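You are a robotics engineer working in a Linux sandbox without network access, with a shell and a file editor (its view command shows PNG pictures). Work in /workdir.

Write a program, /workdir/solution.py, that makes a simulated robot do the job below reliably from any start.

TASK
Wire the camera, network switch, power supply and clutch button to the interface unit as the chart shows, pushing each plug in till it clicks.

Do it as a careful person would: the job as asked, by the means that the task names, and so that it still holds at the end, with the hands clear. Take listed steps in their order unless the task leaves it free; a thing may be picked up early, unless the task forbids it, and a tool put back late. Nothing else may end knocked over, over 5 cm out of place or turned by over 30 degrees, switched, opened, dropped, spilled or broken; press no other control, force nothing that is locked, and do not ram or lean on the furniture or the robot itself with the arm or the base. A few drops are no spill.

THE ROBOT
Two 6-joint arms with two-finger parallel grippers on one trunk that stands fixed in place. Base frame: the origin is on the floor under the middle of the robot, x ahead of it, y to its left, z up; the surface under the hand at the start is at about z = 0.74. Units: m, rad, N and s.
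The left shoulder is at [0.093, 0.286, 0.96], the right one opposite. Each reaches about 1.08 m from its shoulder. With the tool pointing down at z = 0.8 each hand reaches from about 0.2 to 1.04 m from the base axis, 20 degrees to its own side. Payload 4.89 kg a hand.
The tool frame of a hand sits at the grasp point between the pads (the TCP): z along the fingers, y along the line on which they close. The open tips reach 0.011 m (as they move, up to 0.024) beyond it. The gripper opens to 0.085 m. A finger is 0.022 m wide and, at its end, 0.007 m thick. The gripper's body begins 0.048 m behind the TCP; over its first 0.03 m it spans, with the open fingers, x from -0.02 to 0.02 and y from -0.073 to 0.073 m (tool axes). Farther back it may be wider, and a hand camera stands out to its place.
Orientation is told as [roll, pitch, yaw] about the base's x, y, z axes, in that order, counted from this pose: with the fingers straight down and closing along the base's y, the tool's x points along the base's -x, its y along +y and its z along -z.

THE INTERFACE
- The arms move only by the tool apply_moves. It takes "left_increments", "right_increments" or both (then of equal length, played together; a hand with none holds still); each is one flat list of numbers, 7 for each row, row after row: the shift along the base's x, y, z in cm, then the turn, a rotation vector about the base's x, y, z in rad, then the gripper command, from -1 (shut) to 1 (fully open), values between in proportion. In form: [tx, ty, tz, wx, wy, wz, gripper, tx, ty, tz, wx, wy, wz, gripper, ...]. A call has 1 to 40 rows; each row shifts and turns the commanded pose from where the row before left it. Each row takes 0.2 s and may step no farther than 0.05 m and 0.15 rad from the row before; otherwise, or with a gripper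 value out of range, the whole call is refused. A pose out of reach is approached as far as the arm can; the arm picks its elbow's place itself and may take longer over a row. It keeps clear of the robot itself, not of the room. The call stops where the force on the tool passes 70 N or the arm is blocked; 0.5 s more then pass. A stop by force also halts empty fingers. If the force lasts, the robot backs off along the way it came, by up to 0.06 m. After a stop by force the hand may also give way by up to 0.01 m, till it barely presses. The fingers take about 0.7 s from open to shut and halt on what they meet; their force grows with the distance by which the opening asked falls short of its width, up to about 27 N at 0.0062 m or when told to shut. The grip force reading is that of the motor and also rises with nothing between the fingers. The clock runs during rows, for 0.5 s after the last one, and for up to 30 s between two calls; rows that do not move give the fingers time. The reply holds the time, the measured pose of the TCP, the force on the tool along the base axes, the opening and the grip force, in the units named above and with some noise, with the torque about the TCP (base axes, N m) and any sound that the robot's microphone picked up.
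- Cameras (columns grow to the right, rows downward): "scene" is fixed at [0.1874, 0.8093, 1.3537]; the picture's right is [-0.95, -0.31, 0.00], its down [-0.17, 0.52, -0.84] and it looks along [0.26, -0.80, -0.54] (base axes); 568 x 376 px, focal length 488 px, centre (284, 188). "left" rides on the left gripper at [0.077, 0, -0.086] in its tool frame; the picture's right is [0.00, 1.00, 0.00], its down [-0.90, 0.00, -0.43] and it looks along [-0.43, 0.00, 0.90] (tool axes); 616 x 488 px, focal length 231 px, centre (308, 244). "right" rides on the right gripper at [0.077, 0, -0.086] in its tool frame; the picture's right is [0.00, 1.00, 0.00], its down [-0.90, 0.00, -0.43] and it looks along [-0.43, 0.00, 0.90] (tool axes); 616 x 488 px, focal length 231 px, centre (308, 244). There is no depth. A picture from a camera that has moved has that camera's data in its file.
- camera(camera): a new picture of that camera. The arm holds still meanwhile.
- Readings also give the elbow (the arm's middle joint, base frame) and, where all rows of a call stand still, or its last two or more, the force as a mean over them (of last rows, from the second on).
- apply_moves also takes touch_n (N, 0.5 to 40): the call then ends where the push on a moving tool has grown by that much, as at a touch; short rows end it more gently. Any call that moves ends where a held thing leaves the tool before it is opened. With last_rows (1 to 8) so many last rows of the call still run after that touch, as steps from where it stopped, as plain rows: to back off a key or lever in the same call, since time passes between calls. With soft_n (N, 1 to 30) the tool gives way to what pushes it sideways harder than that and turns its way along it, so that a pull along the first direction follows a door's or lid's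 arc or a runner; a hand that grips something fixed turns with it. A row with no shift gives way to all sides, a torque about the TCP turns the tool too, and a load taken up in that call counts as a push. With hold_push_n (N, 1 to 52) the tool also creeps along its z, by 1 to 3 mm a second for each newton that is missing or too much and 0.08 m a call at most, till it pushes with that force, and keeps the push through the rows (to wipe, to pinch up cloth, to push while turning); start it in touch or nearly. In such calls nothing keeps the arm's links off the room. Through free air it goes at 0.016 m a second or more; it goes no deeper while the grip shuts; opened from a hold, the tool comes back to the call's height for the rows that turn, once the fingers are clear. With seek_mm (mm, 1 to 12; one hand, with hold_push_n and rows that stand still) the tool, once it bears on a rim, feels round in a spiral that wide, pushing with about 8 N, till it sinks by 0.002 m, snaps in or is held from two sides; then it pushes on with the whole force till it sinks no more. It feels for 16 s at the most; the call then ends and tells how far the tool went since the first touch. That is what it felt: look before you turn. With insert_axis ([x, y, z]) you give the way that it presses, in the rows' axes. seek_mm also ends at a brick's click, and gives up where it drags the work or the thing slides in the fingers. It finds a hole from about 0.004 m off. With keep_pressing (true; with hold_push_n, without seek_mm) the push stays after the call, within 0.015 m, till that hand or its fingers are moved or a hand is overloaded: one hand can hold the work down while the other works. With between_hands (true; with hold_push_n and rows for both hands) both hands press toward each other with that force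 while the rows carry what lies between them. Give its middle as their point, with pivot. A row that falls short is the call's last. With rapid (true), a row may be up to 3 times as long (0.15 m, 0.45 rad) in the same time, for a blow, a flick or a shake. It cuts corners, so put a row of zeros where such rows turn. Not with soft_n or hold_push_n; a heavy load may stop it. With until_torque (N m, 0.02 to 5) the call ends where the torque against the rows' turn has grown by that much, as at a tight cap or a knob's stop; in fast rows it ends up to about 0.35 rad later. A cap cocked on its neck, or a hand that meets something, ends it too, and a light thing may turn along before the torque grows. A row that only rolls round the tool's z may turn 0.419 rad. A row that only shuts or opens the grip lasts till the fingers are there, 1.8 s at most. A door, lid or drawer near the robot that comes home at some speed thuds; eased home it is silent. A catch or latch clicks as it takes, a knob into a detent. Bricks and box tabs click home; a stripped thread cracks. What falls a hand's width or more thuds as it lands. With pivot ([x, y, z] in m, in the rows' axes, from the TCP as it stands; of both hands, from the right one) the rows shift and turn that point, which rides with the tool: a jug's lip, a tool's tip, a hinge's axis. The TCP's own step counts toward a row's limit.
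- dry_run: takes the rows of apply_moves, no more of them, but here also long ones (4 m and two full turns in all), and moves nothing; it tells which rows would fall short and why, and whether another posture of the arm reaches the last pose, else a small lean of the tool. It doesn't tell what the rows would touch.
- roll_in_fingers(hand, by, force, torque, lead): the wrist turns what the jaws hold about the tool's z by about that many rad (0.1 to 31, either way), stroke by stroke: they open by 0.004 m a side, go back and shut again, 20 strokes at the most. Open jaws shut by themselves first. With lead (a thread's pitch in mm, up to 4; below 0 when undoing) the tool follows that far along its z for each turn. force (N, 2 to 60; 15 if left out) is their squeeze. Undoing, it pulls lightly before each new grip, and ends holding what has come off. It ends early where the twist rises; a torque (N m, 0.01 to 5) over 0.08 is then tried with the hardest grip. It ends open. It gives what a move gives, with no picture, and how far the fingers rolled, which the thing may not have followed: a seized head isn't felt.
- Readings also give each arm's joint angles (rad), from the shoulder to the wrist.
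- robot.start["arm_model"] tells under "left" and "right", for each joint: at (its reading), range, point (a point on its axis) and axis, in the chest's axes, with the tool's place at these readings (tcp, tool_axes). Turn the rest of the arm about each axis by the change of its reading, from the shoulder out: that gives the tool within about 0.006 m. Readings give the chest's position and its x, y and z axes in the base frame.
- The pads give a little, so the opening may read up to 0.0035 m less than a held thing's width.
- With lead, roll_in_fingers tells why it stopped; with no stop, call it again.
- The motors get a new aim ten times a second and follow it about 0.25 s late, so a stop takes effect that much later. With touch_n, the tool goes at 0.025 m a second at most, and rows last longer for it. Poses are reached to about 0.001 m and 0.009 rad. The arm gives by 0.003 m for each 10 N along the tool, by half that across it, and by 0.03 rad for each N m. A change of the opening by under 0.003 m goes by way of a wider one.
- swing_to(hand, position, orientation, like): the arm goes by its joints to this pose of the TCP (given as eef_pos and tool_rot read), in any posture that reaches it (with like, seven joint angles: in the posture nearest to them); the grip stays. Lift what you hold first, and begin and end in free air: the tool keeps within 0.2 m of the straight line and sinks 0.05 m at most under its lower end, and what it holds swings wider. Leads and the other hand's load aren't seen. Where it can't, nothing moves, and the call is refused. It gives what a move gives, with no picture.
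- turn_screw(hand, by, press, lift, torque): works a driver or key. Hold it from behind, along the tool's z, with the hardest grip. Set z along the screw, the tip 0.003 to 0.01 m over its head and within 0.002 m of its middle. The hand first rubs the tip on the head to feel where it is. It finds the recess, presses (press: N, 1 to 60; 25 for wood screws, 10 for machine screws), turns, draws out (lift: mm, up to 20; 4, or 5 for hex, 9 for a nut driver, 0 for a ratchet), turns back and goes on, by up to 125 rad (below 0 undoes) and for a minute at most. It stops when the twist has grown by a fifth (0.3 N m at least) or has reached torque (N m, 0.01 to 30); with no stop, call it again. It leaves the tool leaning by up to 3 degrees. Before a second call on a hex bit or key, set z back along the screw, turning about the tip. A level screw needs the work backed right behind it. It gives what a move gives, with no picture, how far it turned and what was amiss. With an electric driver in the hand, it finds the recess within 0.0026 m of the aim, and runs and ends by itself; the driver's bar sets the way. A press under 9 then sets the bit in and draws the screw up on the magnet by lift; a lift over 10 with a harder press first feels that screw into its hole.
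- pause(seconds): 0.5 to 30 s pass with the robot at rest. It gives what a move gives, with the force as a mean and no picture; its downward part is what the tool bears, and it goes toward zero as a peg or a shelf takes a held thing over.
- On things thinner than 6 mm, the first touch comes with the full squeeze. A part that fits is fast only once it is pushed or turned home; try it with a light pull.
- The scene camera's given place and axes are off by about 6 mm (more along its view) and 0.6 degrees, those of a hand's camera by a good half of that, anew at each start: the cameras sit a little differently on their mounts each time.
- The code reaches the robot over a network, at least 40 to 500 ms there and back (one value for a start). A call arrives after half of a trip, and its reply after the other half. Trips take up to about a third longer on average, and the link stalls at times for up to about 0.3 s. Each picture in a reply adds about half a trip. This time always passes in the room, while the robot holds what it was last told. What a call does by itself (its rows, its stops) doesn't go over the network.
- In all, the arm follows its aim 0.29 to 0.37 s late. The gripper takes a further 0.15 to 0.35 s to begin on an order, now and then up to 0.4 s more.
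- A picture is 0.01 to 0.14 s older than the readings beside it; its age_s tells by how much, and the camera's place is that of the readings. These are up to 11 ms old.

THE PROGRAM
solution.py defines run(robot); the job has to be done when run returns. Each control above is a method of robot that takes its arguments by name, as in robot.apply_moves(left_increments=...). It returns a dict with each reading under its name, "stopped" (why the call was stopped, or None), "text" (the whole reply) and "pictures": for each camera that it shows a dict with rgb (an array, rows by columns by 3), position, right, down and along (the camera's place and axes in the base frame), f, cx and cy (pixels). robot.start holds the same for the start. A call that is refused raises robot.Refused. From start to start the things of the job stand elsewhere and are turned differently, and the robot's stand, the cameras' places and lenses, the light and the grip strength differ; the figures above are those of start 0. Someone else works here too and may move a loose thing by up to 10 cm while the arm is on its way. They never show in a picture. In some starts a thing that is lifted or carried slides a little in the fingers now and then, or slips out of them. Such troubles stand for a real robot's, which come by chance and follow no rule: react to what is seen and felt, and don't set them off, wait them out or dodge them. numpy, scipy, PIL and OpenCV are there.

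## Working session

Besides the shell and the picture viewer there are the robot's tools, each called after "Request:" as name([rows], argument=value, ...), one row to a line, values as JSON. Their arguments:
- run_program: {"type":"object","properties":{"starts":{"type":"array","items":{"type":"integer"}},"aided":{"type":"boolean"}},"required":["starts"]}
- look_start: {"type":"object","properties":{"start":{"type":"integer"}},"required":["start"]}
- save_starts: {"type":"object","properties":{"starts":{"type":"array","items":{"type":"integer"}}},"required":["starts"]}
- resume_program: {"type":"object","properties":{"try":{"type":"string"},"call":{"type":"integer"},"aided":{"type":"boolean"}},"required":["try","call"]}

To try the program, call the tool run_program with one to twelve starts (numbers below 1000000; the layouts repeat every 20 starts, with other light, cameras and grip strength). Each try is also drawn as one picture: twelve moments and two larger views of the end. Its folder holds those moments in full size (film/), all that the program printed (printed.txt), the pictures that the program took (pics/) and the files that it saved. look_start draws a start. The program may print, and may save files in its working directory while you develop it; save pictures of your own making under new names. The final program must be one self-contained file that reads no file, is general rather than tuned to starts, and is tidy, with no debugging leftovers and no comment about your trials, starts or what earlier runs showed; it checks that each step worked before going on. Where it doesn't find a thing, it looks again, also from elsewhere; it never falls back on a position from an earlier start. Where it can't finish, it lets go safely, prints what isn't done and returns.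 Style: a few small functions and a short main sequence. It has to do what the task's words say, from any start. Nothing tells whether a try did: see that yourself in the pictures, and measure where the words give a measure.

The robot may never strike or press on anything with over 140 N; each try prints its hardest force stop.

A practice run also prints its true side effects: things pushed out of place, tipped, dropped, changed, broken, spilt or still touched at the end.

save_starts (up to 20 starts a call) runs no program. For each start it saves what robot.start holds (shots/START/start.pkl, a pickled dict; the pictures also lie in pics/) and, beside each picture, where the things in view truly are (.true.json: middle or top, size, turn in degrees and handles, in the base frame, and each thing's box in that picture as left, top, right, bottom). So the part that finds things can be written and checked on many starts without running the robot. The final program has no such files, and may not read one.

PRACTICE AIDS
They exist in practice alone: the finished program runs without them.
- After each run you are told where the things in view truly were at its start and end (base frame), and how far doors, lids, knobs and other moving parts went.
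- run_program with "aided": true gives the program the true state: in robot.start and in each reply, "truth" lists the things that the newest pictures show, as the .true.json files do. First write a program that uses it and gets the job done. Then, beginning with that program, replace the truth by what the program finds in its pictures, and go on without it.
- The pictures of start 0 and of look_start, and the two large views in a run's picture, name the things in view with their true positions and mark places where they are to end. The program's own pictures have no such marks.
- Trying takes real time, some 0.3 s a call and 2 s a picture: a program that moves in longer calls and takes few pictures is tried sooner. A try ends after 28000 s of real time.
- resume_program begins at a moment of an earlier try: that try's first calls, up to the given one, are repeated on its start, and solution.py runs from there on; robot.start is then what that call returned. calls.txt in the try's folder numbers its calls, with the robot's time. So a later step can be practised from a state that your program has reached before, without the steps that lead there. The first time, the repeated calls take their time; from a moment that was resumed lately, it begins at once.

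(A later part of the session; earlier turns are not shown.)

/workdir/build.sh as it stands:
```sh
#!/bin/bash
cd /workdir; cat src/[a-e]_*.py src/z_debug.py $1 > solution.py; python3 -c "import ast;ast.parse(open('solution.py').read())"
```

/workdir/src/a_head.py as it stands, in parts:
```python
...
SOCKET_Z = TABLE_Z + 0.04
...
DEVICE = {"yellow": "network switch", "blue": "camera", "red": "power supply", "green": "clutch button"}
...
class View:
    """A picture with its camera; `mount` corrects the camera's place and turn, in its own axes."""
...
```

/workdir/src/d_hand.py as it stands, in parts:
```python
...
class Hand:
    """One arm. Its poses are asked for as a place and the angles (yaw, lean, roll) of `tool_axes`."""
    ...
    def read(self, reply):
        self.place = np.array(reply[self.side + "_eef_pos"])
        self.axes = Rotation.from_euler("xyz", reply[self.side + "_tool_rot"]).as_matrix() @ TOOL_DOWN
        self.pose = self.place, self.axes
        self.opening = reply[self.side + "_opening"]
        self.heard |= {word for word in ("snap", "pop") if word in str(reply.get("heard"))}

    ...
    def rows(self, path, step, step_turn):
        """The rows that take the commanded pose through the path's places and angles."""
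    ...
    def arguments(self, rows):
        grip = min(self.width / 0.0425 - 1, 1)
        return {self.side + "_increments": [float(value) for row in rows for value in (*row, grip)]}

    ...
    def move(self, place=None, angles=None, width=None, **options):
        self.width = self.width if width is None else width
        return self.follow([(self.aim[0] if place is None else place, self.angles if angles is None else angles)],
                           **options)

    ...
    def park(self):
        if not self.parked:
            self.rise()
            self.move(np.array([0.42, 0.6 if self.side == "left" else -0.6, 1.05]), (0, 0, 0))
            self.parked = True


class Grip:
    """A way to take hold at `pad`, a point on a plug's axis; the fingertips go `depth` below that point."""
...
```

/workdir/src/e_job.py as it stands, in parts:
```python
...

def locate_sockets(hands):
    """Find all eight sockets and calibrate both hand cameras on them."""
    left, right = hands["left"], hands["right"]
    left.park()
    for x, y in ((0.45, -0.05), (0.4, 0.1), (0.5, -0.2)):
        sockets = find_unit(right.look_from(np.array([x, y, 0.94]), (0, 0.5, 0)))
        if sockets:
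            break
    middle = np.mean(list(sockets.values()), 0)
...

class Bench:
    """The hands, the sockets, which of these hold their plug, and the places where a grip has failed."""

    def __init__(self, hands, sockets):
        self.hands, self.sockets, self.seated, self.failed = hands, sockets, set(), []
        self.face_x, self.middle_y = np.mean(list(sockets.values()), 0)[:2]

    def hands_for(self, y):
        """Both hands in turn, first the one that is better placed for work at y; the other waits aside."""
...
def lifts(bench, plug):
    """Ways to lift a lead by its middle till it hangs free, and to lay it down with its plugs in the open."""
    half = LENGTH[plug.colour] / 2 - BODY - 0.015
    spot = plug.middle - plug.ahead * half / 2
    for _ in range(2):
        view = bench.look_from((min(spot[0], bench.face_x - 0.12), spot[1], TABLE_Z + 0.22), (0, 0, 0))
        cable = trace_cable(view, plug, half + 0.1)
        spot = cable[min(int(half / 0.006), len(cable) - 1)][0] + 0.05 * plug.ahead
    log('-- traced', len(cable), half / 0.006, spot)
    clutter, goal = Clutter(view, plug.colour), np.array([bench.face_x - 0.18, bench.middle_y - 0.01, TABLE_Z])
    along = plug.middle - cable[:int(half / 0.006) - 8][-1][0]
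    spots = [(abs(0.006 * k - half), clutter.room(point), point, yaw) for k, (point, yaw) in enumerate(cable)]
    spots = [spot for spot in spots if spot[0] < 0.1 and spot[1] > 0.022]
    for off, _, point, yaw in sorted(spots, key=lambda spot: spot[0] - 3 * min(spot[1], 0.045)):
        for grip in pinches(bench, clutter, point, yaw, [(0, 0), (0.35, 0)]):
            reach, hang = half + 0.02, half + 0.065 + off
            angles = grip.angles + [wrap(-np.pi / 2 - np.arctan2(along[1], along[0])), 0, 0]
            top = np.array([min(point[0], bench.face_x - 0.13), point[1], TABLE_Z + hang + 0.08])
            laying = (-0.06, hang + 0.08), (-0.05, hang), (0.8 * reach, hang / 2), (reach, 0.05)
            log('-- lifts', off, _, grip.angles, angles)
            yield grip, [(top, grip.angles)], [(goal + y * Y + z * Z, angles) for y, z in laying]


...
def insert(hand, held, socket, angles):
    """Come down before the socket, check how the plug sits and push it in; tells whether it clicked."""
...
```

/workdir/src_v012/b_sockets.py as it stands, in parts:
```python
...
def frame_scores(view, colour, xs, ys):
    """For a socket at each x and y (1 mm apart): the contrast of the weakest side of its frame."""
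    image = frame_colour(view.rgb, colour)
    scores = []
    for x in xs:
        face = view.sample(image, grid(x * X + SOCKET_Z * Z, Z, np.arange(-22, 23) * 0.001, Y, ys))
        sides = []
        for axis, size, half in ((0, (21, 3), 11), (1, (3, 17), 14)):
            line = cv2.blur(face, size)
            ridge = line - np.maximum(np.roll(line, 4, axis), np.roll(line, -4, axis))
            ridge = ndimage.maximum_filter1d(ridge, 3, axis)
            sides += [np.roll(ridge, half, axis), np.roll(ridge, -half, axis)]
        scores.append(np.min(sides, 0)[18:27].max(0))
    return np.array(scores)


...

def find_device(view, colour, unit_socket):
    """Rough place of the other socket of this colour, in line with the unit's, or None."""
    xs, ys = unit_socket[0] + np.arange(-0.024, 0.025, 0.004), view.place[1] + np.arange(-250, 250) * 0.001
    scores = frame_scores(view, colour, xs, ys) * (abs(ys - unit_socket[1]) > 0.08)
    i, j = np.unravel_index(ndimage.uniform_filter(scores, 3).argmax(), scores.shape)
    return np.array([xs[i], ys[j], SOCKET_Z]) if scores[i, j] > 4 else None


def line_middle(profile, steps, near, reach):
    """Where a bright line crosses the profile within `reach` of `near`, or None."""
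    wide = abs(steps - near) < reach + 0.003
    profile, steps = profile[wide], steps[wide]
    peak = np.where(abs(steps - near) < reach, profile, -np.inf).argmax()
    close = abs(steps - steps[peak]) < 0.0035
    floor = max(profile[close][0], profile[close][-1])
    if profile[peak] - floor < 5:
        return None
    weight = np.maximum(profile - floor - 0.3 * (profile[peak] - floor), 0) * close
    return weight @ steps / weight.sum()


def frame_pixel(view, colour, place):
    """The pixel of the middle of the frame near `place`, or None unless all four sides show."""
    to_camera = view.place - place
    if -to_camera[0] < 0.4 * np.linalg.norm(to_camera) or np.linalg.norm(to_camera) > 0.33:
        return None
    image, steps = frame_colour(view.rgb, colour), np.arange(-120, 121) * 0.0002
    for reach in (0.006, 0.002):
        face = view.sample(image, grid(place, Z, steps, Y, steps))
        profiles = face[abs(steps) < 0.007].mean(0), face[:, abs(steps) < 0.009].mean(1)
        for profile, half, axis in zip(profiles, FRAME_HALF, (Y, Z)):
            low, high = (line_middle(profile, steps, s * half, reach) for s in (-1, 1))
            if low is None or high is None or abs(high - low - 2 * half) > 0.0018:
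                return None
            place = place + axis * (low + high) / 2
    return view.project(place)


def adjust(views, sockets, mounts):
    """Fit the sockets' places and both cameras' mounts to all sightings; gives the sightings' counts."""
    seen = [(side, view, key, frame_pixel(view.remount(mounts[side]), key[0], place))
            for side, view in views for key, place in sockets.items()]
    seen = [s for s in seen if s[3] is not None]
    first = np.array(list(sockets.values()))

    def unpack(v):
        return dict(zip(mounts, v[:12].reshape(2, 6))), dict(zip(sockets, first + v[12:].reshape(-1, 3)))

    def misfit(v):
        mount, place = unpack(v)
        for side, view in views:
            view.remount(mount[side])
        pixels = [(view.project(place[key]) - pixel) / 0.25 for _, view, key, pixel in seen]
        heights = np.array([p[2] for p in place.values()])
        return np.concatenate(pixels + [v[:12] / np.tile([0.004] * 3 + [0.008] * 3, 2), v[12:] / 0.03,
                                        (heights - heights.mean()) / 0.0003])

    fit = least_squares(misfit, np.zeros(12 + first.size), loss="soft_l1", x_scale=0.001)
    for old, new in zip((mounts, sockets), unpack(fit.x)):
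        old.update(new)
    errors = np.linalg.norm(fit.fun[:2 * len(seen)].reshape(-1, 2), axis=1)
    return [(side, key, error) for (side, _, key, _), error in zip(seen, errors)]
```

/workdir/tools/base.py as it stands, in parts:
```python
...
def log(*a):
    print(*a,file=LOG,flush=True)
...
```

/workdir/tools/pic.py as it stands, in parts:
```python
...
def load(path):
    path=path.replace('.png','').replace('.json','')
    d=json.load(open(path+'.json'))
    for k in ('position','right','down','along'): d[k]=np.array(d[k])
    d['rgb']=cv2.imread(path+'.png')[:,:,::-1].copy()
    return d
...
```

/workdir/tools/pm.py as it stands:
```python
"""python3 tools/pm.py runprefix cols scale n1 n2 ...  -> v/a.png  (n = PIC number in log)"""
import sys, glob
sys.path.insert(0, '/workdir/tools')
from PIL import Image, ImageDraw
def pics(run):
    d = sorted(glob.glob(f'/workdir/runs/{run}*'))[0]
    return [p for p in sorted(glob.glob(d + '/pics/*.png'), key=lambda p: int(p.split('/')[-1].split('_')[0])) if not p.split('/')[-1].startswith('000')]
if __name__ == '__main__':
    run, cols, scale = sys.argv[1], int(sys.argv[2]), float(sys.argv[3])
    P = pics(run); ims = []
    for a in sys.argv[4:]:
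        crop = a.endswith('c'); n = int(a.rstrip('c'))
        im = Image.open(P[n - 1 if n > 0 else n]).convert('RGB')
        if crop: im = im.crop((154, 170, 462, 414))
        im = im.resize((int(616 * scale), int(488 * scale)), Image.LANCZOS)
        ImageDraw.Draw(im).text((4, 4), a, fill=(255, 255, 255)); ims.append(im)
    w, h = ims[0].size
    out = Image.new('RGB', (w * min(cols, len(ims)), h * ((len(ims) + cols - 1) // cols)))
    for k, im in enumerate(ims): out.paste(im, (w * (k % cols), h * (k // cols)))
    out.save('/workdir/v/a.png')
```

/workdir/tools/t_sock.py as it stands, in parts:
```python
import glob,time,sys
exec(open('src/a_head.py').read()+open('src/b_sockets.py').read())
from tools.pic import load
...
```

View /workdir/v/b.png

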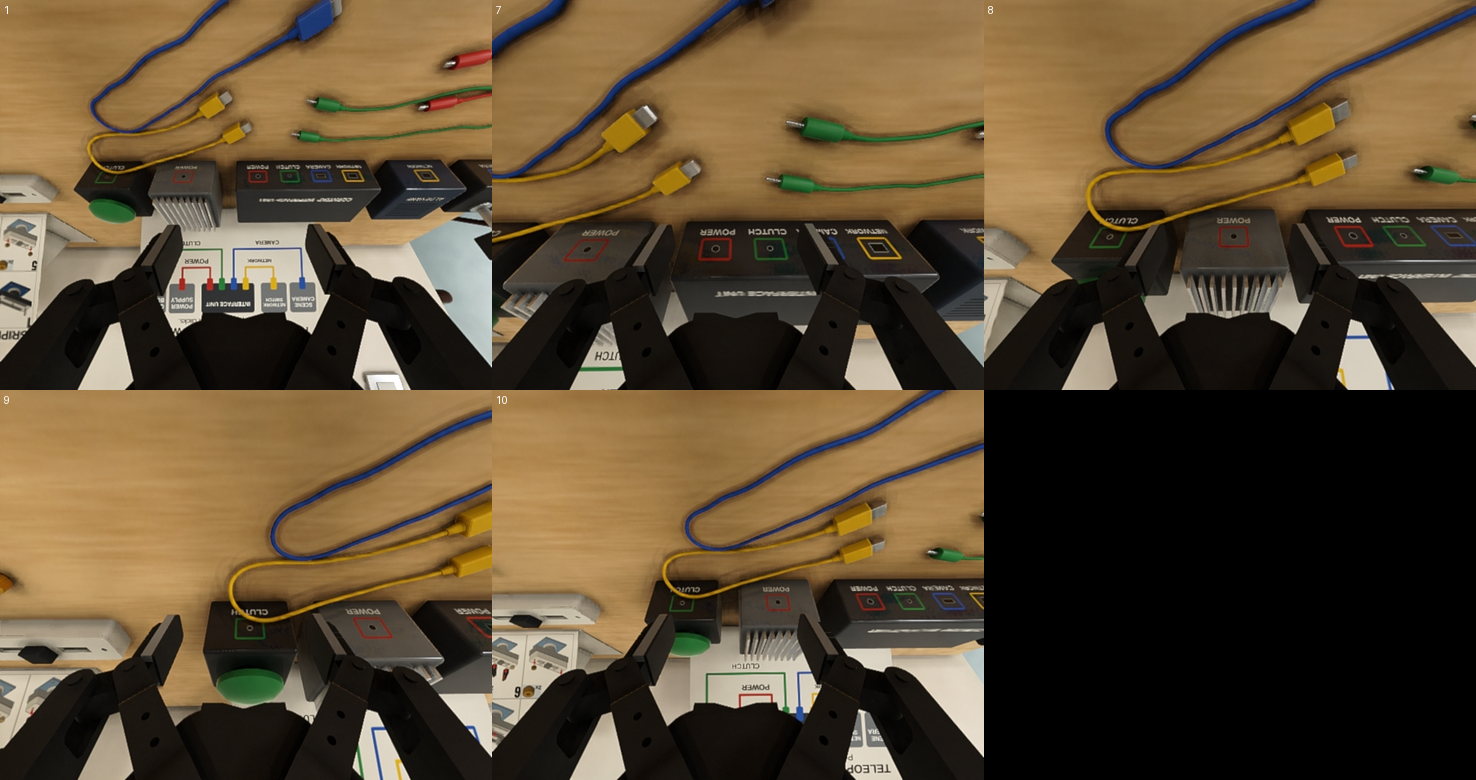

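View /workdir/v/a.png

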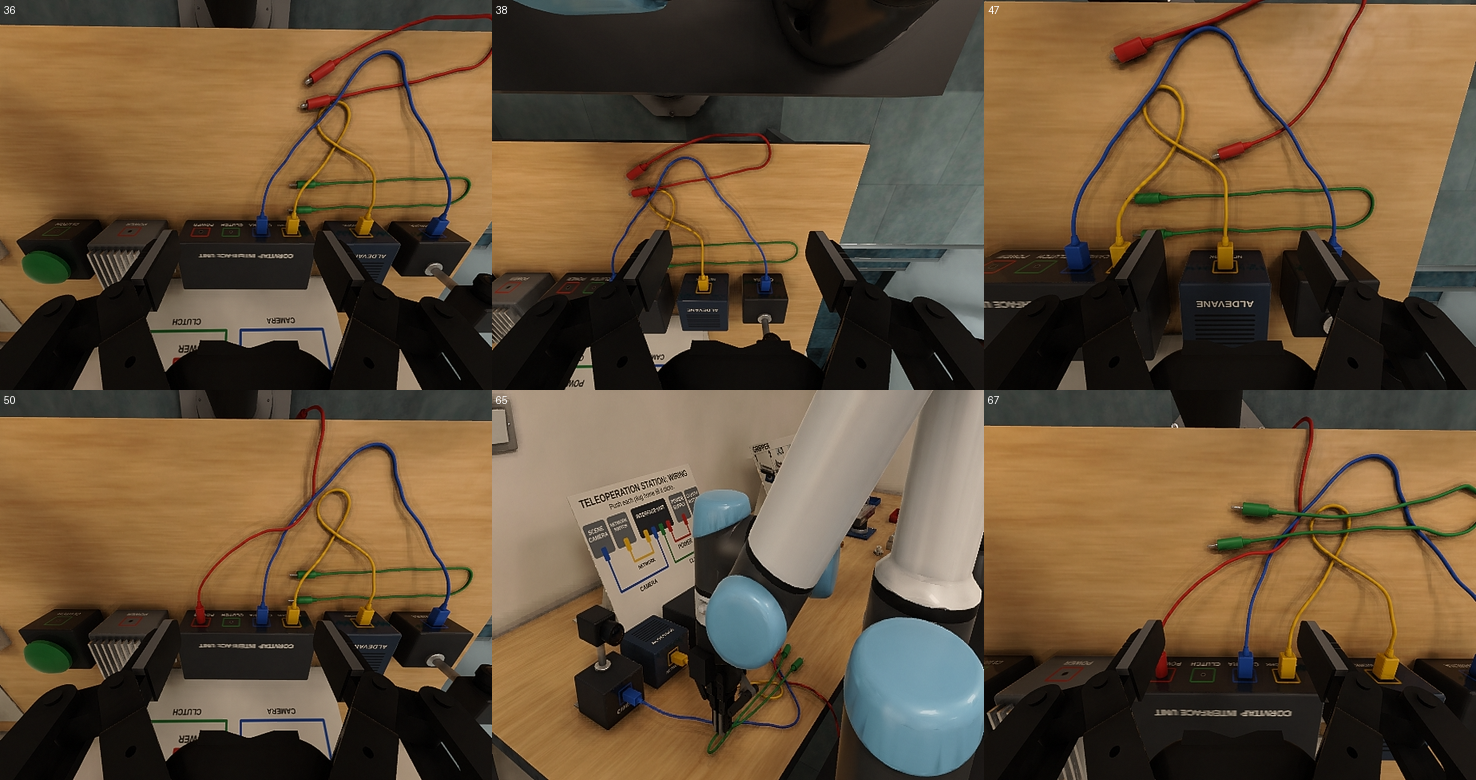

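```bash
cd /workdir && python3 tools/pm.py 015_start7 4 0.62 20 24 28 32 && cp v/a.png v/b.png && python3 tools/pm.py 015_start5 4 0.62 20 26 30 34 && cp v/a.png v/c.png && python3 tools/pm.py 015_start2 4 0.62 35 41 45 59 && python3 -c "
from PIL import Image
ims=[Image.open(f'/workdir/v/{n}.png') for n in 'bca']
o=Image.new('RGB',(ims[0].width,ims[0].height*3))
for k,i in enumerate(ims): o.paste(i,(0,k*i.height))
o.save('/workdir/v/a.png')"
python3 - <<'E'
import json,glob,numpy as np
for s in range(20):
    T={}
    for f in glob.glob(f'/workdir/shots/{s}/pics/*.true.json'):
        d=json.load(open(f)); d=d['things'] if isinstance(d,dict) else d
        for t in d: T.setdefault(t['name'],set()).add(tuple(t.get('centre',())))
    if s==0: print(T.keys())
    print(s, {k:sorted(v) for k,v in T.items() if k in('thumb nut','red plug')})
E
```

```text
dict_keys(['blue lead', 'blue plug', 'yellow lead', 'yellow plug', 'red lead', 'red plug', 'green lead', 'green plug'])
0 {'red plug': [(0.341, 0.151, 0.747), (0.391, 0.148, 0.747)]}
1 {'red plug': [(0.268, -0.011, 0.747), (0.316, 0.003, 0.747)]}
2 {'red plug': [(0.374, -0.015, 0.747), (0.423, -0.025, 0.747)], 'thumb nut': [(0.58, -0.68, 0.747)]}
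3 {'red plug': [(0.259, 0.099, 0.747), (0.309, 0.097, 0.747)]}
4 {'red plug': [(0.463, 0.092, 0.747), (0.512, 0.101, 0.747)], 'thumb nut': [(0.53, -0.68, 0.747)]}
5 {'red plug': [(0.364, 0.095, 0.747), (0.414, 0.1, 0.747)], 'thumb nut': [(0.58, -0.48, 0.747)]}
6 {'thumb nut': [(0.48, -0.74, 0.747), (0.48, -0.68, 0.747)]}
7 {'red plug': [(0.265, 0.139, 0.747), (0.314, 0.15, 0.747)]}
8 {'red plug': [(0.293, 0.094, 0.747), (0.34, 0.113, 0.747)]}
9 {'red plug': [(0.338, 0.024, 0.747), (0.388, 0.023, 0.747)]}
10 {'red plug': [(0.36, -0.012, 0.747), (0.409, -0.016, 0.747)], 'thumb nut': [(0.58, -0.69, 0.747), (0.58, -0.63, 0.747)]}
11 {'red plug': [(0.435, 0.014, 0.747), (0.483, 0.027, 0.747)]}
12 {'red plug': [(0.414, 0.196, 0.747), (0.463, 0.205, 0.747)]}
13 {'red plug': [(0.397, 0.257, 0.747), (0.447, 0.251, 0.747)]}
14 {'red plug': [(0.459, 0.157, 0.747), (0.508, 0.15, 0.747)]}
15 {'red plug': [(0.439, 0.15, 0.747), (0.486, 0.168, 0.747)]}
16 {'red plug': [(0.205, -0.016, 0.747), (0.255, -0.02, 0.747)]}
17 {'red plug': [(0.365, 0.076, 0.747), (0.413, 0.089, 0.747)]}
18 {'red plug': [(0.328, 0.066, 0.747), (0.376, 0.052, 0.747)]}
19 {'red plug': [(0.401, 0.064, 0.747), (0.447, 0.082, 0.747)], 'thumb nut': [(0.58, -0.69, 0.747), (0.58, -0.63, 0.747)]}
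```

View /workdir/v/a.png

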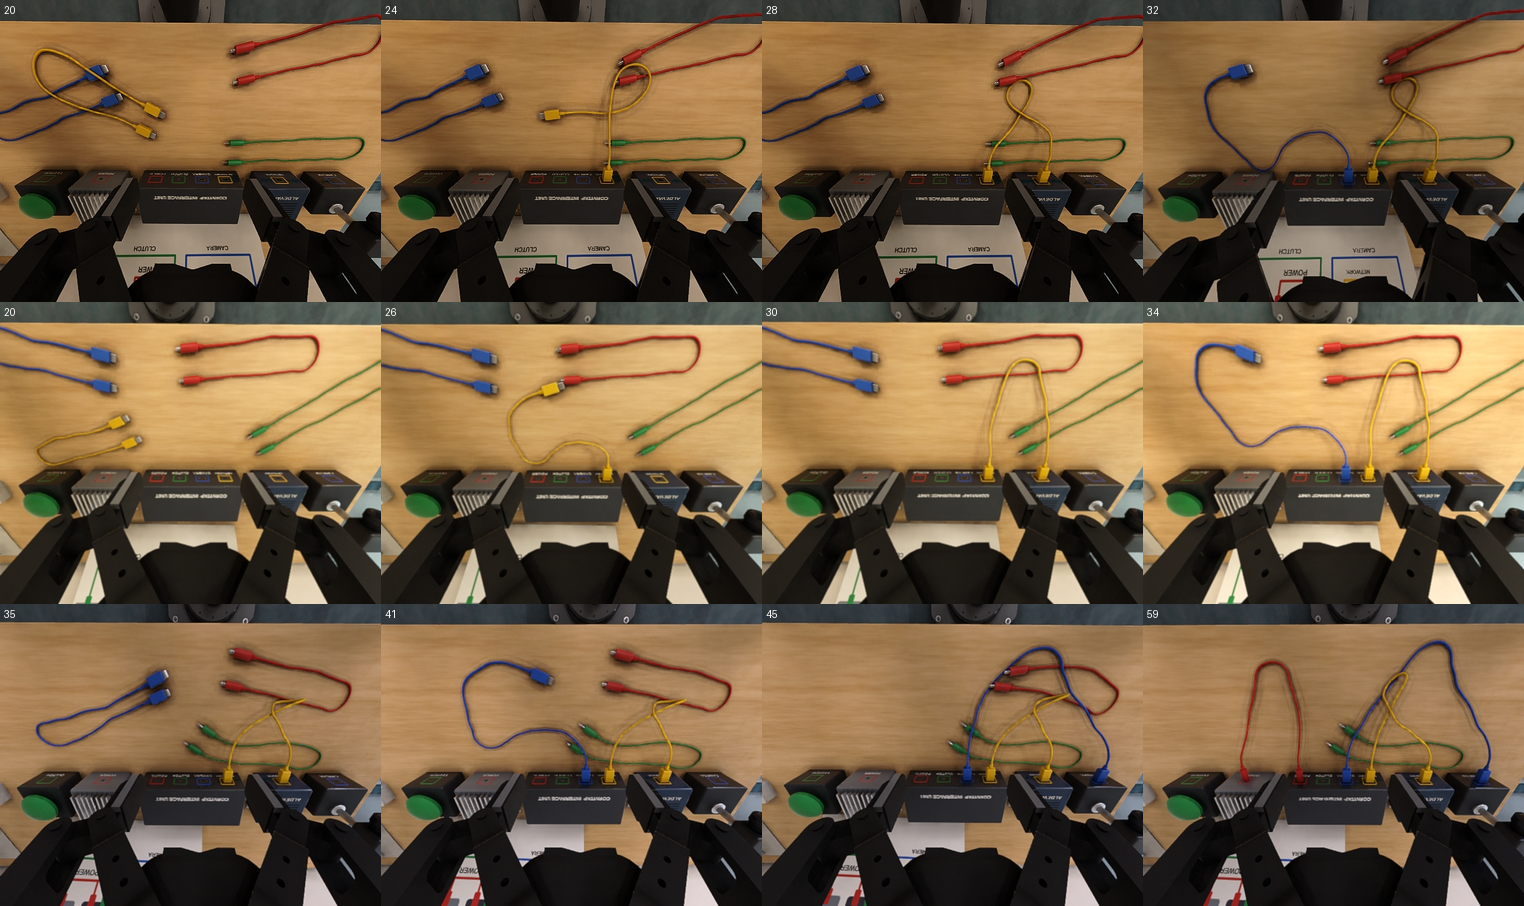

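```bash
cd /workdir && cat exp/r0.py; cat > exp/reach.py <<'E'

def _run(robot):
    hands = {side: Hand(robot, side) for side in ("left", "right")}
    L, R = hands['left'], hands['right']
    R.park(); L.move(np.array([0.42, 0.25, 0.92]), (0, 0, 0))
    def ok(h, *path):
        t = robot.robot.dry_run(**h.arguments(h.rows(path, 0.3, 0.7)))["text"]
        return '.' if 'fall short' not in t else ('B' if 'body' in t else 'J' if 'joint' in t else 'A' if 'other arm' in t else 'x')
    ys = (0.1, 0.2, 0.28, 0.36, 0.44)
    for yaw, lean in ((0, 0), (-0.8, 0), (0.8, 0), (-1.57, 0), (1.57, 0), (-1.57, .35), (1.57, .35), (-2.4, 0), (2.4, 0), (-3.1, 0), (3.1, 0), (0, -0.35), (3.1, 0.35), (-3.1, 0.35)):
        out = []
        for x in (0.2, 0.23, 0.26, 0.29):
            s = ''
            for y in ys:
                g = Grip(np.array([x, y, 0.743]), (yaw, lean, 0), 0.018, 0.004)
                s += ok(L, (np.array([0.42, 0.25, 0.92]), g.angles), g.above, g.pose)
            out.append(f'{x}:{s}')
        print(yaw, lean, *out)
    for z in (0.8, 1.15, 1.25):
        for yaw in (0, -1.57, 1.57):
            print('top', z, yaw, *[f'{x}:' + ''.join(ok(L, (np.array([0.42, 0.25, z]), (yaw, 0, 0)), (np.array([x, y, z]), (yaw, 0, 0))) for y in (-0.3, -0.15, 0.0, 0.2, 0.35, 0.5)) for x in (0.28, 0.32, 0.36)])
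E
./build.sh exp/reach.py
```

```text
ST = dict(sockets={(c, e): [0.5652, y, 0.7802] for (c, e), y in {('red','unit'):.0223,('green','unit'):.0742,('blue','unit'):.1261,('yellow','unit'):.1782,('red','device'):-.0997,('green','device'):-.2246,('yellow','device'):.3003,('blue','device'):.4254}.items()},
  mounts=dict(left=[-.0021,-.0007,.0021,-.0031,.0046,.0026], right=[.0034,.0016,.0019,.0062,-.0002,.0012]), seated={(c,e) for c in ('blue','yellow') for e in ('unit','device')}, parked=dict(left=True,right=True))
def _run(robot):
    bench = restore(robot, ST)
    for c in ('green', 'red'):
        wire(bench, c)
    for h in bench.hands.values(): h.park()
    print(set(bench.sockets) - bench.seated)
```

Request:
run_program(starts=[7], aided=true)

```text
start 7: the program ran to its end; ended at 30 s after 444 calls; force stops 0; side effects: none; picture: runs/016_start7/film.png
truly, at the start (base frame, m): blue lead middle [0.381, -0.268, 0.743]; blue plug middle [0.352, -0.107, 0.747], turned 19.0 degrees; blue plug middle [0.305, -0.124, 0.747], turned 19.0 degrees; yellow lead middle [0.331, -0.153, 0.747]; yellow plug middle [0.414, -0.049, 0.747], turned -28.0 degrees; yellow plug middle [0.369, -0.025, 0.747], turned -28.0 degrees; red lead middle [0.261, 0.273, 0.743]; red plug middle [0.314, 0.15, 0.747], turned -167.0 degrees; red plug middle [0.265, 0.139, 0.747], turned -167.0 degrees; green lead middle [0.458, 0.314, 0.743]; green plug middle [0.489, 0.152, 0.747], turned -178.0 degrees; green plug middle [0.439, 0.15, 0.747], turned -178.0 degrees; light switch rocker middle [0.935, 0.3, 1.123], turned to 7.0 degrees (shut -7.0, open 7.0); wiring chart middle [0.764, 0.028, 0.873], turned -88.0 degrees
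truly, at the end (base frame, m): blue lead middle [0.381, -0.268, 0.743]; blue plug middle [0.352, -0.107, 0.747], turned 19.0 degrees; blue plug middle [0.305, -0.124, 0.747], turned 19.0 degrees; yellow lead middle [0.331, -0.153, 0.747]; yellow plug middle [0.414, -0.049, 0.747], turned -28.0 degrees; yellow plug middle [0.369, -0.025, 0.747], turned -28.0 degrees; red lead middle [0.261, 0.273, 0.743]; red plug middle [0.314, 0.15, 0.747], turned -167.0 degrees; red plug middle [0.265, 0.139, 0.747], turned -167.0 degrees; green lead middle [0.458, 0.314, 0.743]; green plug middle [0.489, 0.152, 0.747], turned -178.0 degrees; green plug middle [0.439, 0.15, 0.747], turned -178.0 degrees; thumb nut middle [0.48, -0.59, 0.747], turned -90.0 degrees; new pinion middle [0.35, -0.6, 0.751], turned -90.0 degrees; thumb nut middle [0.48, -0.53, 0.747], turned -90.0 degrees; toothed slide middle [0.325, -0.701, 0.76], turned -90.0 degrees
truly, parts that move: light switch rocker turns from -7 (shut) to 7 (open) degrees: 7 at the start, 7 to 7 on the way, 7 at the end
0 0 0.2:.BBBB 0.23:..BBB 0.26:..BBB 0.29:..BBB
-0.8 0 0.2:BBBBB 0.23:..BBB 0.26:..BBB 0.29:..BBB
0.8 0 0.2:BBBBB 0.23:..BBB 0.26:..BBB 0.29:..BBB
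-1.57 0 0.2:BBBBB 0.23:BBBBB 0.26:..BBB 0.29:..BBB
1.57 0 0.2:BBBBB 0.23:BBBBB 0.26:..BBB 0.29:..BBB
-1.57 0.35 0.2:BBBBB 0.23:BBBBB 0.26:.BBBB 0.29:.BBBB
1.57 0.35 0.2:BBBBB 0.23:BBBBB 0.26:...BB 0.29:...BB
-2.4 0 0.2:BBBBJ 0.23:..BBJ 0.26:..BBJ 0.29:..BBJ
2.4 0 0.2:JBBBB 0.23:J.BBB 0.26:..BBB 0.29:..BBB
-3.1 0 0.2:.BBJJ 0.23:..BJJ 0.26:..BJJ 0.29:..BJJ
3.1 0 0.2:JJJJJ 0.23:JJJJJ 0.26:JJJJJ 0.29:JJJJJ
0 -0.35 0.2:...BB 0.23:....B 0.26:..... 0.29:.....
3.1 0.35 0.2:JJJJJ 0.23:JJJJJ 0.26:JJJJJ 0.29:JJJJJ
-3.1 0.35 0.2:..JJJ 0.23:..JJJ 0.26:..JJJ 0.29:..JJJ
top 0.8 0 0.28:A...BB 0.32:A..... 0.36:......
top 0.8 -1.57 0.28:....BB 0.32:...... 0.36:......
top 0.8 1.57 0.28:....BB 0.32:...... 0.36:......
top 1.15 0 0.28:...... 0.32:...... 0.36:......
top 1.15 -1.57 0.28:...... 0.32:...... 0.36:......
top 1.15 1.57 0.28:...... 0.32:...... 0.36:......
top 1.25 0 0.28:A..... 0.32:J..... 0.36:J.....
top 1.25 -1.57 0.28:J..... 0.32:J..... 0.36:J.....
top 1.25 1.57 0.28:J..... 0.32:J..... 0.36:J.....
```

```bash
cd /workdir && cp -r src src_v015 && python3 - <<'E'
import re
def sub(path, old, new):
    s = open(path).read(); assert s.count(old) == 1, (path, old, s.count(old)); open(path, 'w').write(s.replace(old, new))
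b = 'src/b_sockets.py'
sub(b, 'the contrast of the weakest side of its frame."""', 'the contrast of its frame, of which one side may be hidden."""')
sub(b, 'scores.append(np.min(sides, 0)[18:27].max(0))', 'scores.append(np.sort(np.maximum(sides, 0), 0)[:2].mean(0)[18:27].max(0))')
s = open(b).read()
i, j = s.index('def find_device'), s.index('def line_middle')
s = s[:i] + '''def find_device(views, colour, unit_socket):
    """Rough place of the other socket of this colour, in line with the unit's, or None."""
    best, place, xs = 4, None, unit_socket[0] + np.arange(-0.016, 0.017, 0.004)
    for view in views:
        ys = view.place[1] + np.arange(-120, 120) * 0.001
        scores = ndimage.uniform_filter(frame_scores(view, colour, xs, ys), 3) * (abs(ys - unit_socket[1]) > 0.08)
        i, j = np.unravel_index(scores.argmax(), scores.shape)
        if scores[i, j] > best:
            best, place = scores[i, j], np.array([xs[i], ys[j], SOCKET_Z])
    log('device', colour, best, place)
    return place


''' + s[j:]
open(b, 'w').write(s)
sub(b, 'or None unless all four sides show."""', 'or None; a lead may hide its lower side."""')
sub(b, '''            if low is None or high is None or abs(high - low - 2 * half) > 0.0018:
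                return None
''', '''            if high is None:
                return None
            if low is None or abs(high - low - 2 * half) > 0.0018:
                if axis is Y:
                    return None
                low = high - 2 * half
''')
E
cat tools/base.py | head -40; cat tools/t_sock.py | head -40; ls runs/015_start12/pics | head -8; cat runs/015_start12/pics/0*_right.json | head -c 600
```

```text
import time, pickle
LOG=open('log.txt','w')
def log(*a):
    print(*a,file=LOG,flush=True)
np.set_printoptions(precision=4,suppress=True,linewidth=200)
class Arm:
    def __init__(s, robot, side):
        s.robot, s.side = robot, side
        s.take(robot.start if side+"_eef_pos" in robot.start else robot.pause(seconds=0.5)); s.cp, s.cR = s.p, s.R
        s.width = s.opening if s.r[side+'_grasp_force']<5 else 0
    def take(s, r):
        s.r = r
        s.p = np.array(r[s.side+'_eef_pos'])
        s.R = Rotation.from_euler('xyz', r[s.side+'_tool_rot']).as_matrix() @ TOOL_DOWN
        s.opening=r[s.side+'_opening']
        return r
    def go(s, p=None, R=None, width=None, step=0.04, still=0, **kw):
        if width is not None: s.width = width
        g=float(np.clip(s.width/0.0425-1,-1,1))
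        p=s.cp if p is None else np.array(p); R=s.cR if R is None else R
        d = p-s.cp; w = Rotation.from_matrix(R @ s.cR.T).as_rotvec()
        n = int(max(1, np.ceil(np.linalg.norm(d)/step), np.ceil(np.linalg.norm(w)/0.13)))
        rows = [[*(d*100/n), *(w/n), g]]*n + [[0]*6+[g]]*still
        t=time.time()
        r = s.take(s.robot.apply_moves(**{s.side+'_increments': [float(x) for row in rows for x in row]}, **kw))
        s.cp,s.cR=(p,R) if not r['stopped'] and 'hold_push_n' not in kw else (s.p,s.R)
        if np.linalg.norm(s.p-s.cp)>0.006 or np.linalg.norm(s.R-s.cR)>0.04:
            s.cp,s.cR=s.p,s.R; log('SHORT',[l for l in r['text'].split('\n') if not l.startswith(('left_','right_','chest','time'))])
        extra={k:v for k,v in r.items() if not k.startswith(('left','right','chest','text','truth','pictures','time_s','stopped'))}
        log('go', s.side[0], p, 'err', np.round((s.p-p)*1000,1), r[s.side+'_tool_rot'], 'F', r[s.side+'_contact_force'], 'T', r[s.side+'_torque'],'op', s.opening, r[s.side+'_grasp_force'], r['stopped'] or '', extra or '', 'real %.1f'%(time.time()-t), 't', r['time_s'])
        return r
    def look(s,cam=None):
        r = s.robot.camera(camera=cam or s.side)
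        s.truth=r.get('truth')
        return r['pictures'][cam or s.side]
def plugs(truth,colour):
    return [t for t in (truth['things'] if isinstance(truth,dict) else truth) if t['name']==colour+' plug']
TIP={'blue':0.009,'yellow':0.013,'red':0.010,'green':0.014}
def settle(A,p,R=None,tol=0.0005,n=5):
    R=A.cR if R is None else R
import glob,time,sys
exec(open('src/a_head.py').read()+open('src/b_sockets.py').read())
from tools.pic import load
fs=sorted(f for r in ('004','005') for f in glob.glob(f'runs/{r}_start0/pics/*.png') if '000_' not in f)
views=[(f.split('_')[-1][:-4],View(load(f),np.zeros(6))) for f in fs]
t=time.time(); S=find_unit(views[0][1]); print(S,time.time()-t)
for c in UNIT_ORDER:
    S[c,'dev']=find_device(views[1][1] if SIDE[c]=='right' else views[5][1],c,S[c,'unit']); print(c,S[c,'dev'])
np.set_printoptions(precision=2,suppress=True,linewidth=150)
for vs in (views,views[:11],views[10:]):
    M={'left':np.zeros(6),'right':np.zeros(6)}; S2=dict(S)
    for it in range(2):
        t=time.time(); e=adjust(vs,S2,M)
    print(len(e),np.sort([x[2]*.25 for x in e])[[len(e)//2,-3,-2,-1]],time.time()-t)
    for k in M: print(k,M[k]*1000)
    print(np.array(list(S2.values())).T*1000)
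000_left.json
000_left.png
000_right.json
000_right.png
000_scene.json
000_scene.png
003_right.json
003_right.png
{"position": [0.4735, -0.1078, 1.1189], "right": [-0.0005, 1.0, 0.0005], "down": [0.9024, 0.0002, 0.4309], "along": [0.4308, 0.0006, -0.9024], "f": 231.4, "cx": 308.0, "cy": 244.0, "age_s": 0.043}{"position": [0.3416, -0.05, 0.9786], "right": [0.0003, 1.0, -0.0004], "down": [0.5843, 0.0001, 0.8115], "along": [0.8115, -0.0006, -0.5843], "f": 231.4, "cx": 308.0, "cy": 244.0, "age_s": 0.031}{"position": [0.37, 0.0443, 0.9091], "right": [0.0, 1.0, 0.0001], "down": [0.5847, -0.0, 0.8113], "along": [0.8113, -0.0, -0.5847], "f": 231.4, "cx": 308.0, "cy": 244.0, "age_s": 0.027}{"position": [0.4036, -0
```

```bash
cd /workdir && python3 - <<'E'
def sub(path, old, new):
    s = open(path).read(); assert s.count(old) == 1, (path, old, s.count(old)); open(path, 'w').write(s.replace(old, new))
def swap(path, start, end, new):
    s = open(path).read(); i = s.index(start); j = s.index(end, i) if end else len(s)
    open(path, 'w').write(s[:i] + new + s[j:])
b, c, d, e = (f'src/{n}.py' for n in ('b_sockets', 'c_plugs', 'd_hand', 'e_job'))
sub(b, "to all sightings; gives the sightings' counts.", "to the views; gives the sockets that were seen well.")
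sub(b, "    return [(side, key, error) for (side, _, key, _), error in zip(seen, errors)]\n",
 """    good = [key for (_, _, key, _), error in zip(seen, errors) if error < 4]
    log('sightings', len(seen), np.sort(errors)[[len(seen) // 2, -2, -1]], [good.count(k) for k in sockets])
    return {key for key in sockets if good.count(key) >= 2}
""")
swap(e, 'def locate_sockets', 'class Bench', '''def view_row(hand, middle, sign):
    """Views of the unit from several sides, and of the devices on this hand's side of it."""
    poses = (((-0.09, 0, 0.09), (0, 0.5, 0)),
             ((-0.075, 0, 0.06), (0.6, 0.5, 0)),
             ((-0.075, 0, 0.06), (0, 0.55, 0.5)),
             ((-0.075, 0, 0.06), (-0.6, 0.5, 0)),
             ((-0.075, 0, 0.06), (0, 0.55, -0.5)),
             ((-0.055, sign * 0.052, 0.035), (0, 0.2, 0)),
             ((-0.06, sign * 0.2, 0.045), (0, 0.3, 0)),
             ((-0.06, sign * 0.325, 0.045), (0, 0.3, 0)),
             ((-0.1, sign * 0.25, 0.08), (0, 0.5, 0)))
    hand.move(middle + [-0.1, sign * 0.05, 0.16], (0, 0.5, 0))
    views = [(hand.side, hand.look_from(middle + offset, angles)) for offset, angles in poses]
    hand.park()
    return views


def locate_sockets(hands):
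    """Find all eight sockets and calibrate both hand cameras on them; None if one can't be found."""
    hands["left"].park()
    looks = (hands["right"].look_from(np.array([x, y, 0.94]), (0, 0.5, 0))
             for x, y in ((0.45, -0.05), (0.4, 0.1), (0.5, -0.2), (0.36, -0.1), (0.5, 0.1)))
    sockets = next(filter(None, map(find_unit, looks)), None)
    if sockets is None:
        return None
    middle, views, mounts = np.mean(list(sockets.values()), 0), [], {side: np.zeros(6) for side in hands}
    for shift in ((0, 0, 0), (-0.015, 0.03, 0.01)):
        views += view_row(hands["right"], middle + shift, -1) + view_row(hands["left"], middle + shift, 1)
        beside = [view for _, view in views if abs(view.place[1] - middle[1]) > 0.15]
        devices = {(colour, "device"): find_device(beside, colour, sockets[colour, "unit"]) for colour in DEVICE}
        sockets.update({key: place for key, place in devices.items() if place is not None})
        for _ in range(3):
            known = adjust(views, sockets, mounts)
        log(mounts, np.array(list(sockets.values())).T)
        if len(known) == 2 * len(DEVICE):
            for side, hand in hands.items():
                hand.mount = mounts[side]
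            return sockets
    return None


''')
E
cat > tools/t_loc.py <<'E'
import sys, glob, time
sys.path.insert(0, '/workdir')
exec(''.join(open(f'/workdir/src/{n}.py').read() for n in ('a_head', 'b_sockets', 'c_plugs', 'd_hand', 'e_job')))
from tools.pic import load
from tools.pm import pics
np.set_printoptions(precision=4, suppress=True, linewidth=200)
def log(*a): print(*a)
class H:
    def __init__(s, side, it): s.side, s.it = side, it
    def park(s): pass
    def move(s, *a): pass
    def look_from(s, *a): return View(load(next(s.it)), np.zeros(6))
for run in sys.argv[1:]:
    it = iter(pics(run)); t = time.time(); print('==', run)
    S = locate_sockets({k: H(k, it) for k in ('left', 'right')})
    print(time.time() - t, S is not None)
E
python3 tools/t_loc.py 015_start12 015_start2 015_start5 015_start7 012_start4 012_start1 2>&1 | cut -c1-220; grep -A3 sightings runs/015_start[257]/log.txt | cut -c1-330
```

```text
== 015_start12
device yellow 44.979866 [0.576  0.2441 0.78  ]
device blue 29.135412 [0.58   0.3725 0.78  ]
device red 40.017 [ 0.564  -0.1522  0.78  ]
device green 12.047 [ 0.568  -0.2771  0.78  ]
sightings 36 [0.5355 1.0432 1.0906] [6, 9, 6, 6, 0, 0, 6, 3]
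sightings 61 [0.6741 2.2665 2.3466] [12, 12, 12, 12, 2, 0, 8, 3]
sightings 67 [0.7958 2.3736 2.9903] [12, 12, 12, 12, 8, 0, 8, 3]
{'left': array([ 0.0033, -0.0038,  0.01  ,  0.0092, -0.007 , -0.0026]), 'right': array([ 0.0001,  0.0004, -0.0062, -0.0007,  0.0049,  0.0064])} [[ 0.5654  0.5656  0.5655  0.5654  0.5652  0.58    0.5653  0.5651]
 [-0.0287  0.0233  0.0753  0.1273  0.2493  0.3725 -0.1508 -0.2758]
 [ 0.7802  0.7801  0.7802  0.7802  0.7802  0.7802  0.7803  0.7803]]
Traceback (most recent call last):
  File "/workdir/tools/t_loc.py", line 15, in <module>
    S = locate_sockets({k: H(k, it) for k in ('left', 'right')})
  File "<string>", line 562, in locate_sockets
  File "<string>", line 547, in view_row
  File "/workdir/tools/t_loc.py", line 12, in look_from
    def look_from(s, *a): return View(load(next(s.it)), np.zeros(6))
                                           ~~~~^^^^^^
StopIteration
runs/015_start2/log.txt:sightings 70 [0.4869 1.5945 1.7855] [12, 12, 13, 11, 7, 3, 9, 3] {'left': array([ 0.0014,  0.0009, -0.0017, -0.0007, -0.0014,  0.0025]), 'right': array([-0.0044,  0.0037,  0.0005, -0.0056, -0.0005, -0.0035])} [[ 0.615   0.6151  0.6151  0.615   0.6149  0.6149  0.615   0.6146]
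runs/015_start2/log.txt- [-0.1786 -0.1267 -0.0747 -0.0227 -0.3006 -0.4255  0.0994  0.2244]
runs/015_start2/log.txt- [ 0.7801  0.7799  0.7799  0.78    0.7801  0.78    0.7799  0.7801]]
runs/015_start2/log.txt-STATE 45 {'sockets': {('red', 'unit'): [0.61498, -0.17865, 0.78008], ('green', 'unit'): [0.6151, -0.1267, 0.77995], ('blue', 'unit'): [0.61508, -0.0747, 0.77992], ('yellow', 'unit'): [0.61504, -0.02265, 0.77996], ('red', 'device'): [0.61492, -0.30063, 0.78008], ('green', 'device'): [0.61494, -0.42554, 0.7
--
runs/015_start5/log.txt:sightings 74 [0.6918 1.7801 2.0438] [12, 14, 14, 12, 8, 3, 8, 3] {'left': array([-0.002 ,  0.0028, -0.0031, -0.0036,  0.0037, -0.0031]), 'right': array([ 0.0024, -0.0012,  0.0026,  0.0048, -0.005 ,  0.0026])} [[ 0.6151  0.6151  0.6153  0.6152  0.6149  0.6149  0.6154  0.6152]
runs/015_start5/log.txt- [ 0.022   0.074   0.1259  0.178  -0.1    -0.225   0.3     0.4248]
runs/015_start5/log.txt- [ 0.7803  0.7802  0.7801  0.7802  0.7804  0.7804  0.7802  0.7803]]
runs/015_start5/log.txt-STATE 45 {'sockets': {('red', 'unit'): [0.61509, 0.02198, 0.78026], ('green', 'unit'): [0.61513, 0.07397, 0.78019], ('blue', 'unit'): [0.6153, 0.12592, 0.78014], ('yellow', 'unit'): [0.61523, 0.17796, 0.78023], ('red', 'device'): [0.61487, -0.10004, 0.78044], ('green', 'device'): [0.61487, -0.22505, 0.780
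--
runs/015_start7/log.txt:sightings 70 [0.6199 1.726  2.0551] [12, 11, 13, 12, 8, 3, 8, 3] {'left': array([-0.001 , -0.002 ,  0.0049, -0.0018,  0.0028, -0.0068]), 'right': array([-0.0047, -0.003 ,  0.0098, -0.0031, -0.001 ,  0.0026])} [[ 0.515   0.5151  0.5151  0.5152  0.5149  0.5146  0.5151  0.5154]
runs/015_start7/log.txt- [-0.0286  0.0234  0.0753  0.1273 -0.1505 -0.2754  0.2493  0.3744]
runs/015_start7/log.txt- [ 0.7797  0.7796  0.7796  0.7796  0.7797  0.7797  0.7796  0.7795]]
runs/015_start7/log.txt-STATE 45 {'sockets': {('red', 'unit'): [0.51501, -0.02859, 0.77966], ('green', 'unit'): [0.51506, 0.02336, 0.77964], ('blue', 'unit'): [0.51511, 0.07535, 0.77959], ('yellow', 'unit'): [0.51516, 0.12733, 0.77961], ('red', 'device'): [0.51489, -0.1505, 0.77965], ('green', 'device'): [0.51462, -0.27541, 0.77
```

```bash
cd /workdir && python3 - <<'E'
def sub(path, old, new):
    s = open(path).read(); assert s.count(old) == 1, (path, old, s.count(old)); open(path, 'w').write(s.replace(old, new))
e = 'src/e_job.py'
sub(e, '''        beside = [view for''', '''        adjust(views, sockets, mounts)
        beside = [view for''')
sub(e, "for _ in range(3):\n            known", "for _ in range(2):\n            known")
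sub('src/b_sockets.py', "np.arange(-0.016, 0.017, 0.004)", "np.arange(-0.008, 0.009, 0.004)")
E
python3 tools/t_loc.py 015_start12 015_start2 015_start5 015_start7 012_start4 012_start1 2>&1 | cut -c1-220 | grep -v "^ \["
```

```text
== 015_start12
sightings 27 [0.408  0.9671 1.0486] [6, 9, 6, 6]
device yellow 63.152996 [0.5657 0.2493 0.78  ]
device blue 44.734383 [0.5657 0.3748 0.78  ]
device red 41.39376 [ 0.5655 -0.1504  0.78  ]
device green 12.665005 [ 0.5657 -0.2753  0.78  ]
sightings 70 [0.787  2.3546 2.8957] [12, 12, 12, 12, 8, 3, 8, 3]
sightings 70 [0.7909 2.3562 2.916 ] [12, 12, 12, 12, 8, 3, 8, 3]
{'left': array([ 0.0033, -0.0038,  0.01  ,  0.0089, -0.007 , -0.0026]), 'right': array([ 0.0001,  0.0004, -0.0062, -0.0007,  0.005 ,  0.0064])} [[ 0.5654  0.5656  0.5655  0.5654  0.5652  0.5653  0.5653  0.5652]
11.966541290283203 True
== 015_start2
sightings 15 [0.1799 0.298  0.3112] [4, 6, 3, 2]
device yellow 65.25802 [0.615  0.0995 0.78  ]
device blue 41.59992 [0.6111 0.2247 0.78  ]
device red 45.18763 [ 0.6153 -0.2997  0.78  ]
device green 27.01408 [ 0.6113 -0.4247  0.78  ]
sightings 70 [0.4852 1.5901 1.7933] [12, 12, 13, 11, 9, 3, 7, 3]
sightings 70 [0.4869 1.5943 1.7856] [12, 12, 13, 11, 9, 3, 7, 3]
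{'left': array([ 0.0014,  0.0009, -0.0017, -0.0007, -0.0014,  0.0025]), 'right': array([-0.0044,  0.0037,  0.0005, -0.0056, -0.0005, -0.0035])} [[ 0.615   0.6151  0.6151  0.615   0.615   0.6146  0.6149  0.6149]
12.518548011779785 True
== 015_start5
sightings 52 [0.7579 1.64   2.3191] [12, 14, 14, 12]
device yellow 63.30002 [0.6152 0.2998 0.78  ]
device blue 46.09496 [0.6152 0.4244 0.78  ]
device red 44.35605 [ 0.615  -0.1004  0.78  ]
device green 28.349142 [ 0.615  -0.2254  0.78  ]
sightings 74 [0.6959 1.7784 2.0493] [12, 14, 14, 12, 8, 3, 8, 3]
sightings 74 [0.6918 1.7802 2.0438] [12, 14, 14, 12, 8, 3, 8, 3]
{'left': array([-0.002 ,  0.0028, -0.0031, -0.0036,  0.0037, -0.0031]), 'right': array([ 0.0024, -0.0012,  0.0026,  0.0048, -0.005 ,  0.0026])} [[ 0.6151  0.6151  0.6153  0.6152  0.6154  0.6152  0.6149  0.6149]
13.80104112625122 True
== 015_start7
sightings 34 [0.6324 1.2216 1.2952] [9, 8, 9, 8]
device yellow 40.400776 [0.5071 0.2514 0.78  ]
device blue 26.284475 [0.507  0.3724 0.78  ]
device red 37.864185 [ 0.515  -0.1509  0.78  ]
device green 20.531454 [ 0.5151 -0.2757  0.78  ]
sightings 65 [0.6354 1.7821 1.8078] [12, 11, 13, 12, 3, 3, 8, 3]
sightings 70 [0.6198 1.7264 2.0583] [12, 11, 13, 12, 8, 3, 8, 3]
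{'left': array([-0.001 , -0.002 ,  0.0049, -0.0018,  0.0028, -0.0068]), 'right': array([-0.0047, -0.003 ,  0.0098, -0.0031, -0.001 ,  0.0026])} [[ 0.515   0.5151  0.5151  0.5152  0.5151  0.5154  0.5149  0.5146]
14.65617036819458 True
== 012_start4
sightings 45 [0.6834 1.8886 2.4152] [10, 13, 12, 10]
device yellow 66.96361 [0.5649 0.0996 0.78  ]
device blue 36.84415 [0.5569 0.2221 0.78  ]
device red 38.335674 [ 0.5648 -0.2994  0.78  ]
device green 24.896307 [ 0.5649 -0.425   0.78  ]
sightings 71 [0.7619 2.5623 3.3196] [12, 13, 14, 12, 8, 1, 8, 3]
sightings 73 [0.7506 2.6031 3.3922] [12, 13, 14, 12, 8, 3, 8, 3]
{'left': array([ 0.0004,  0.0021, -0.0018,  0.0004, -0.0097,  0.0032]), 'right': array([-0.0001,  0.0025, -0.0012, -0.    ,  0.0035,  0.0007])} [[ 0.565   0.565   0.5651  0.5652  0.5653  0.5656  0.565   0.5651]
14.059762001037598 True
== 012_start1
sightings 49 [0.6007 1.354  1.5731] [12, 13, 12, 12]
device yellow 55.937607 [0.5148 0.1994 0.78  ]
device blue 39.85348 [0.5067 0.322  0.78  ]
device red 42.75836 [ 0.5149 -0.2003  0.78  ]
device green 32.397602 [ 0.5149 -0.3253  0.78  ]
sightings 71 [0.6178 1.6406 1.7855] [12, 13, 13, 12, 8, 2, 8, 3]
sightings 72 [0.6323 1.6488 1.7727] [12, 13, 13, 12, 8, 3, 8, 3]
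{'left': array([-0.0007, -0.0016,  0.0016,  0.0072,  0.0005, -0.0035]), 'right': array([ 0.003 , -0.0006, -0.0017,  0.0042, -0.0038,  0.0038])} [[ 0.5149  0.5149  0.5148  0.5148  0.5148  0.5149  0.515   0.5151]
14.328098773956299 True
```

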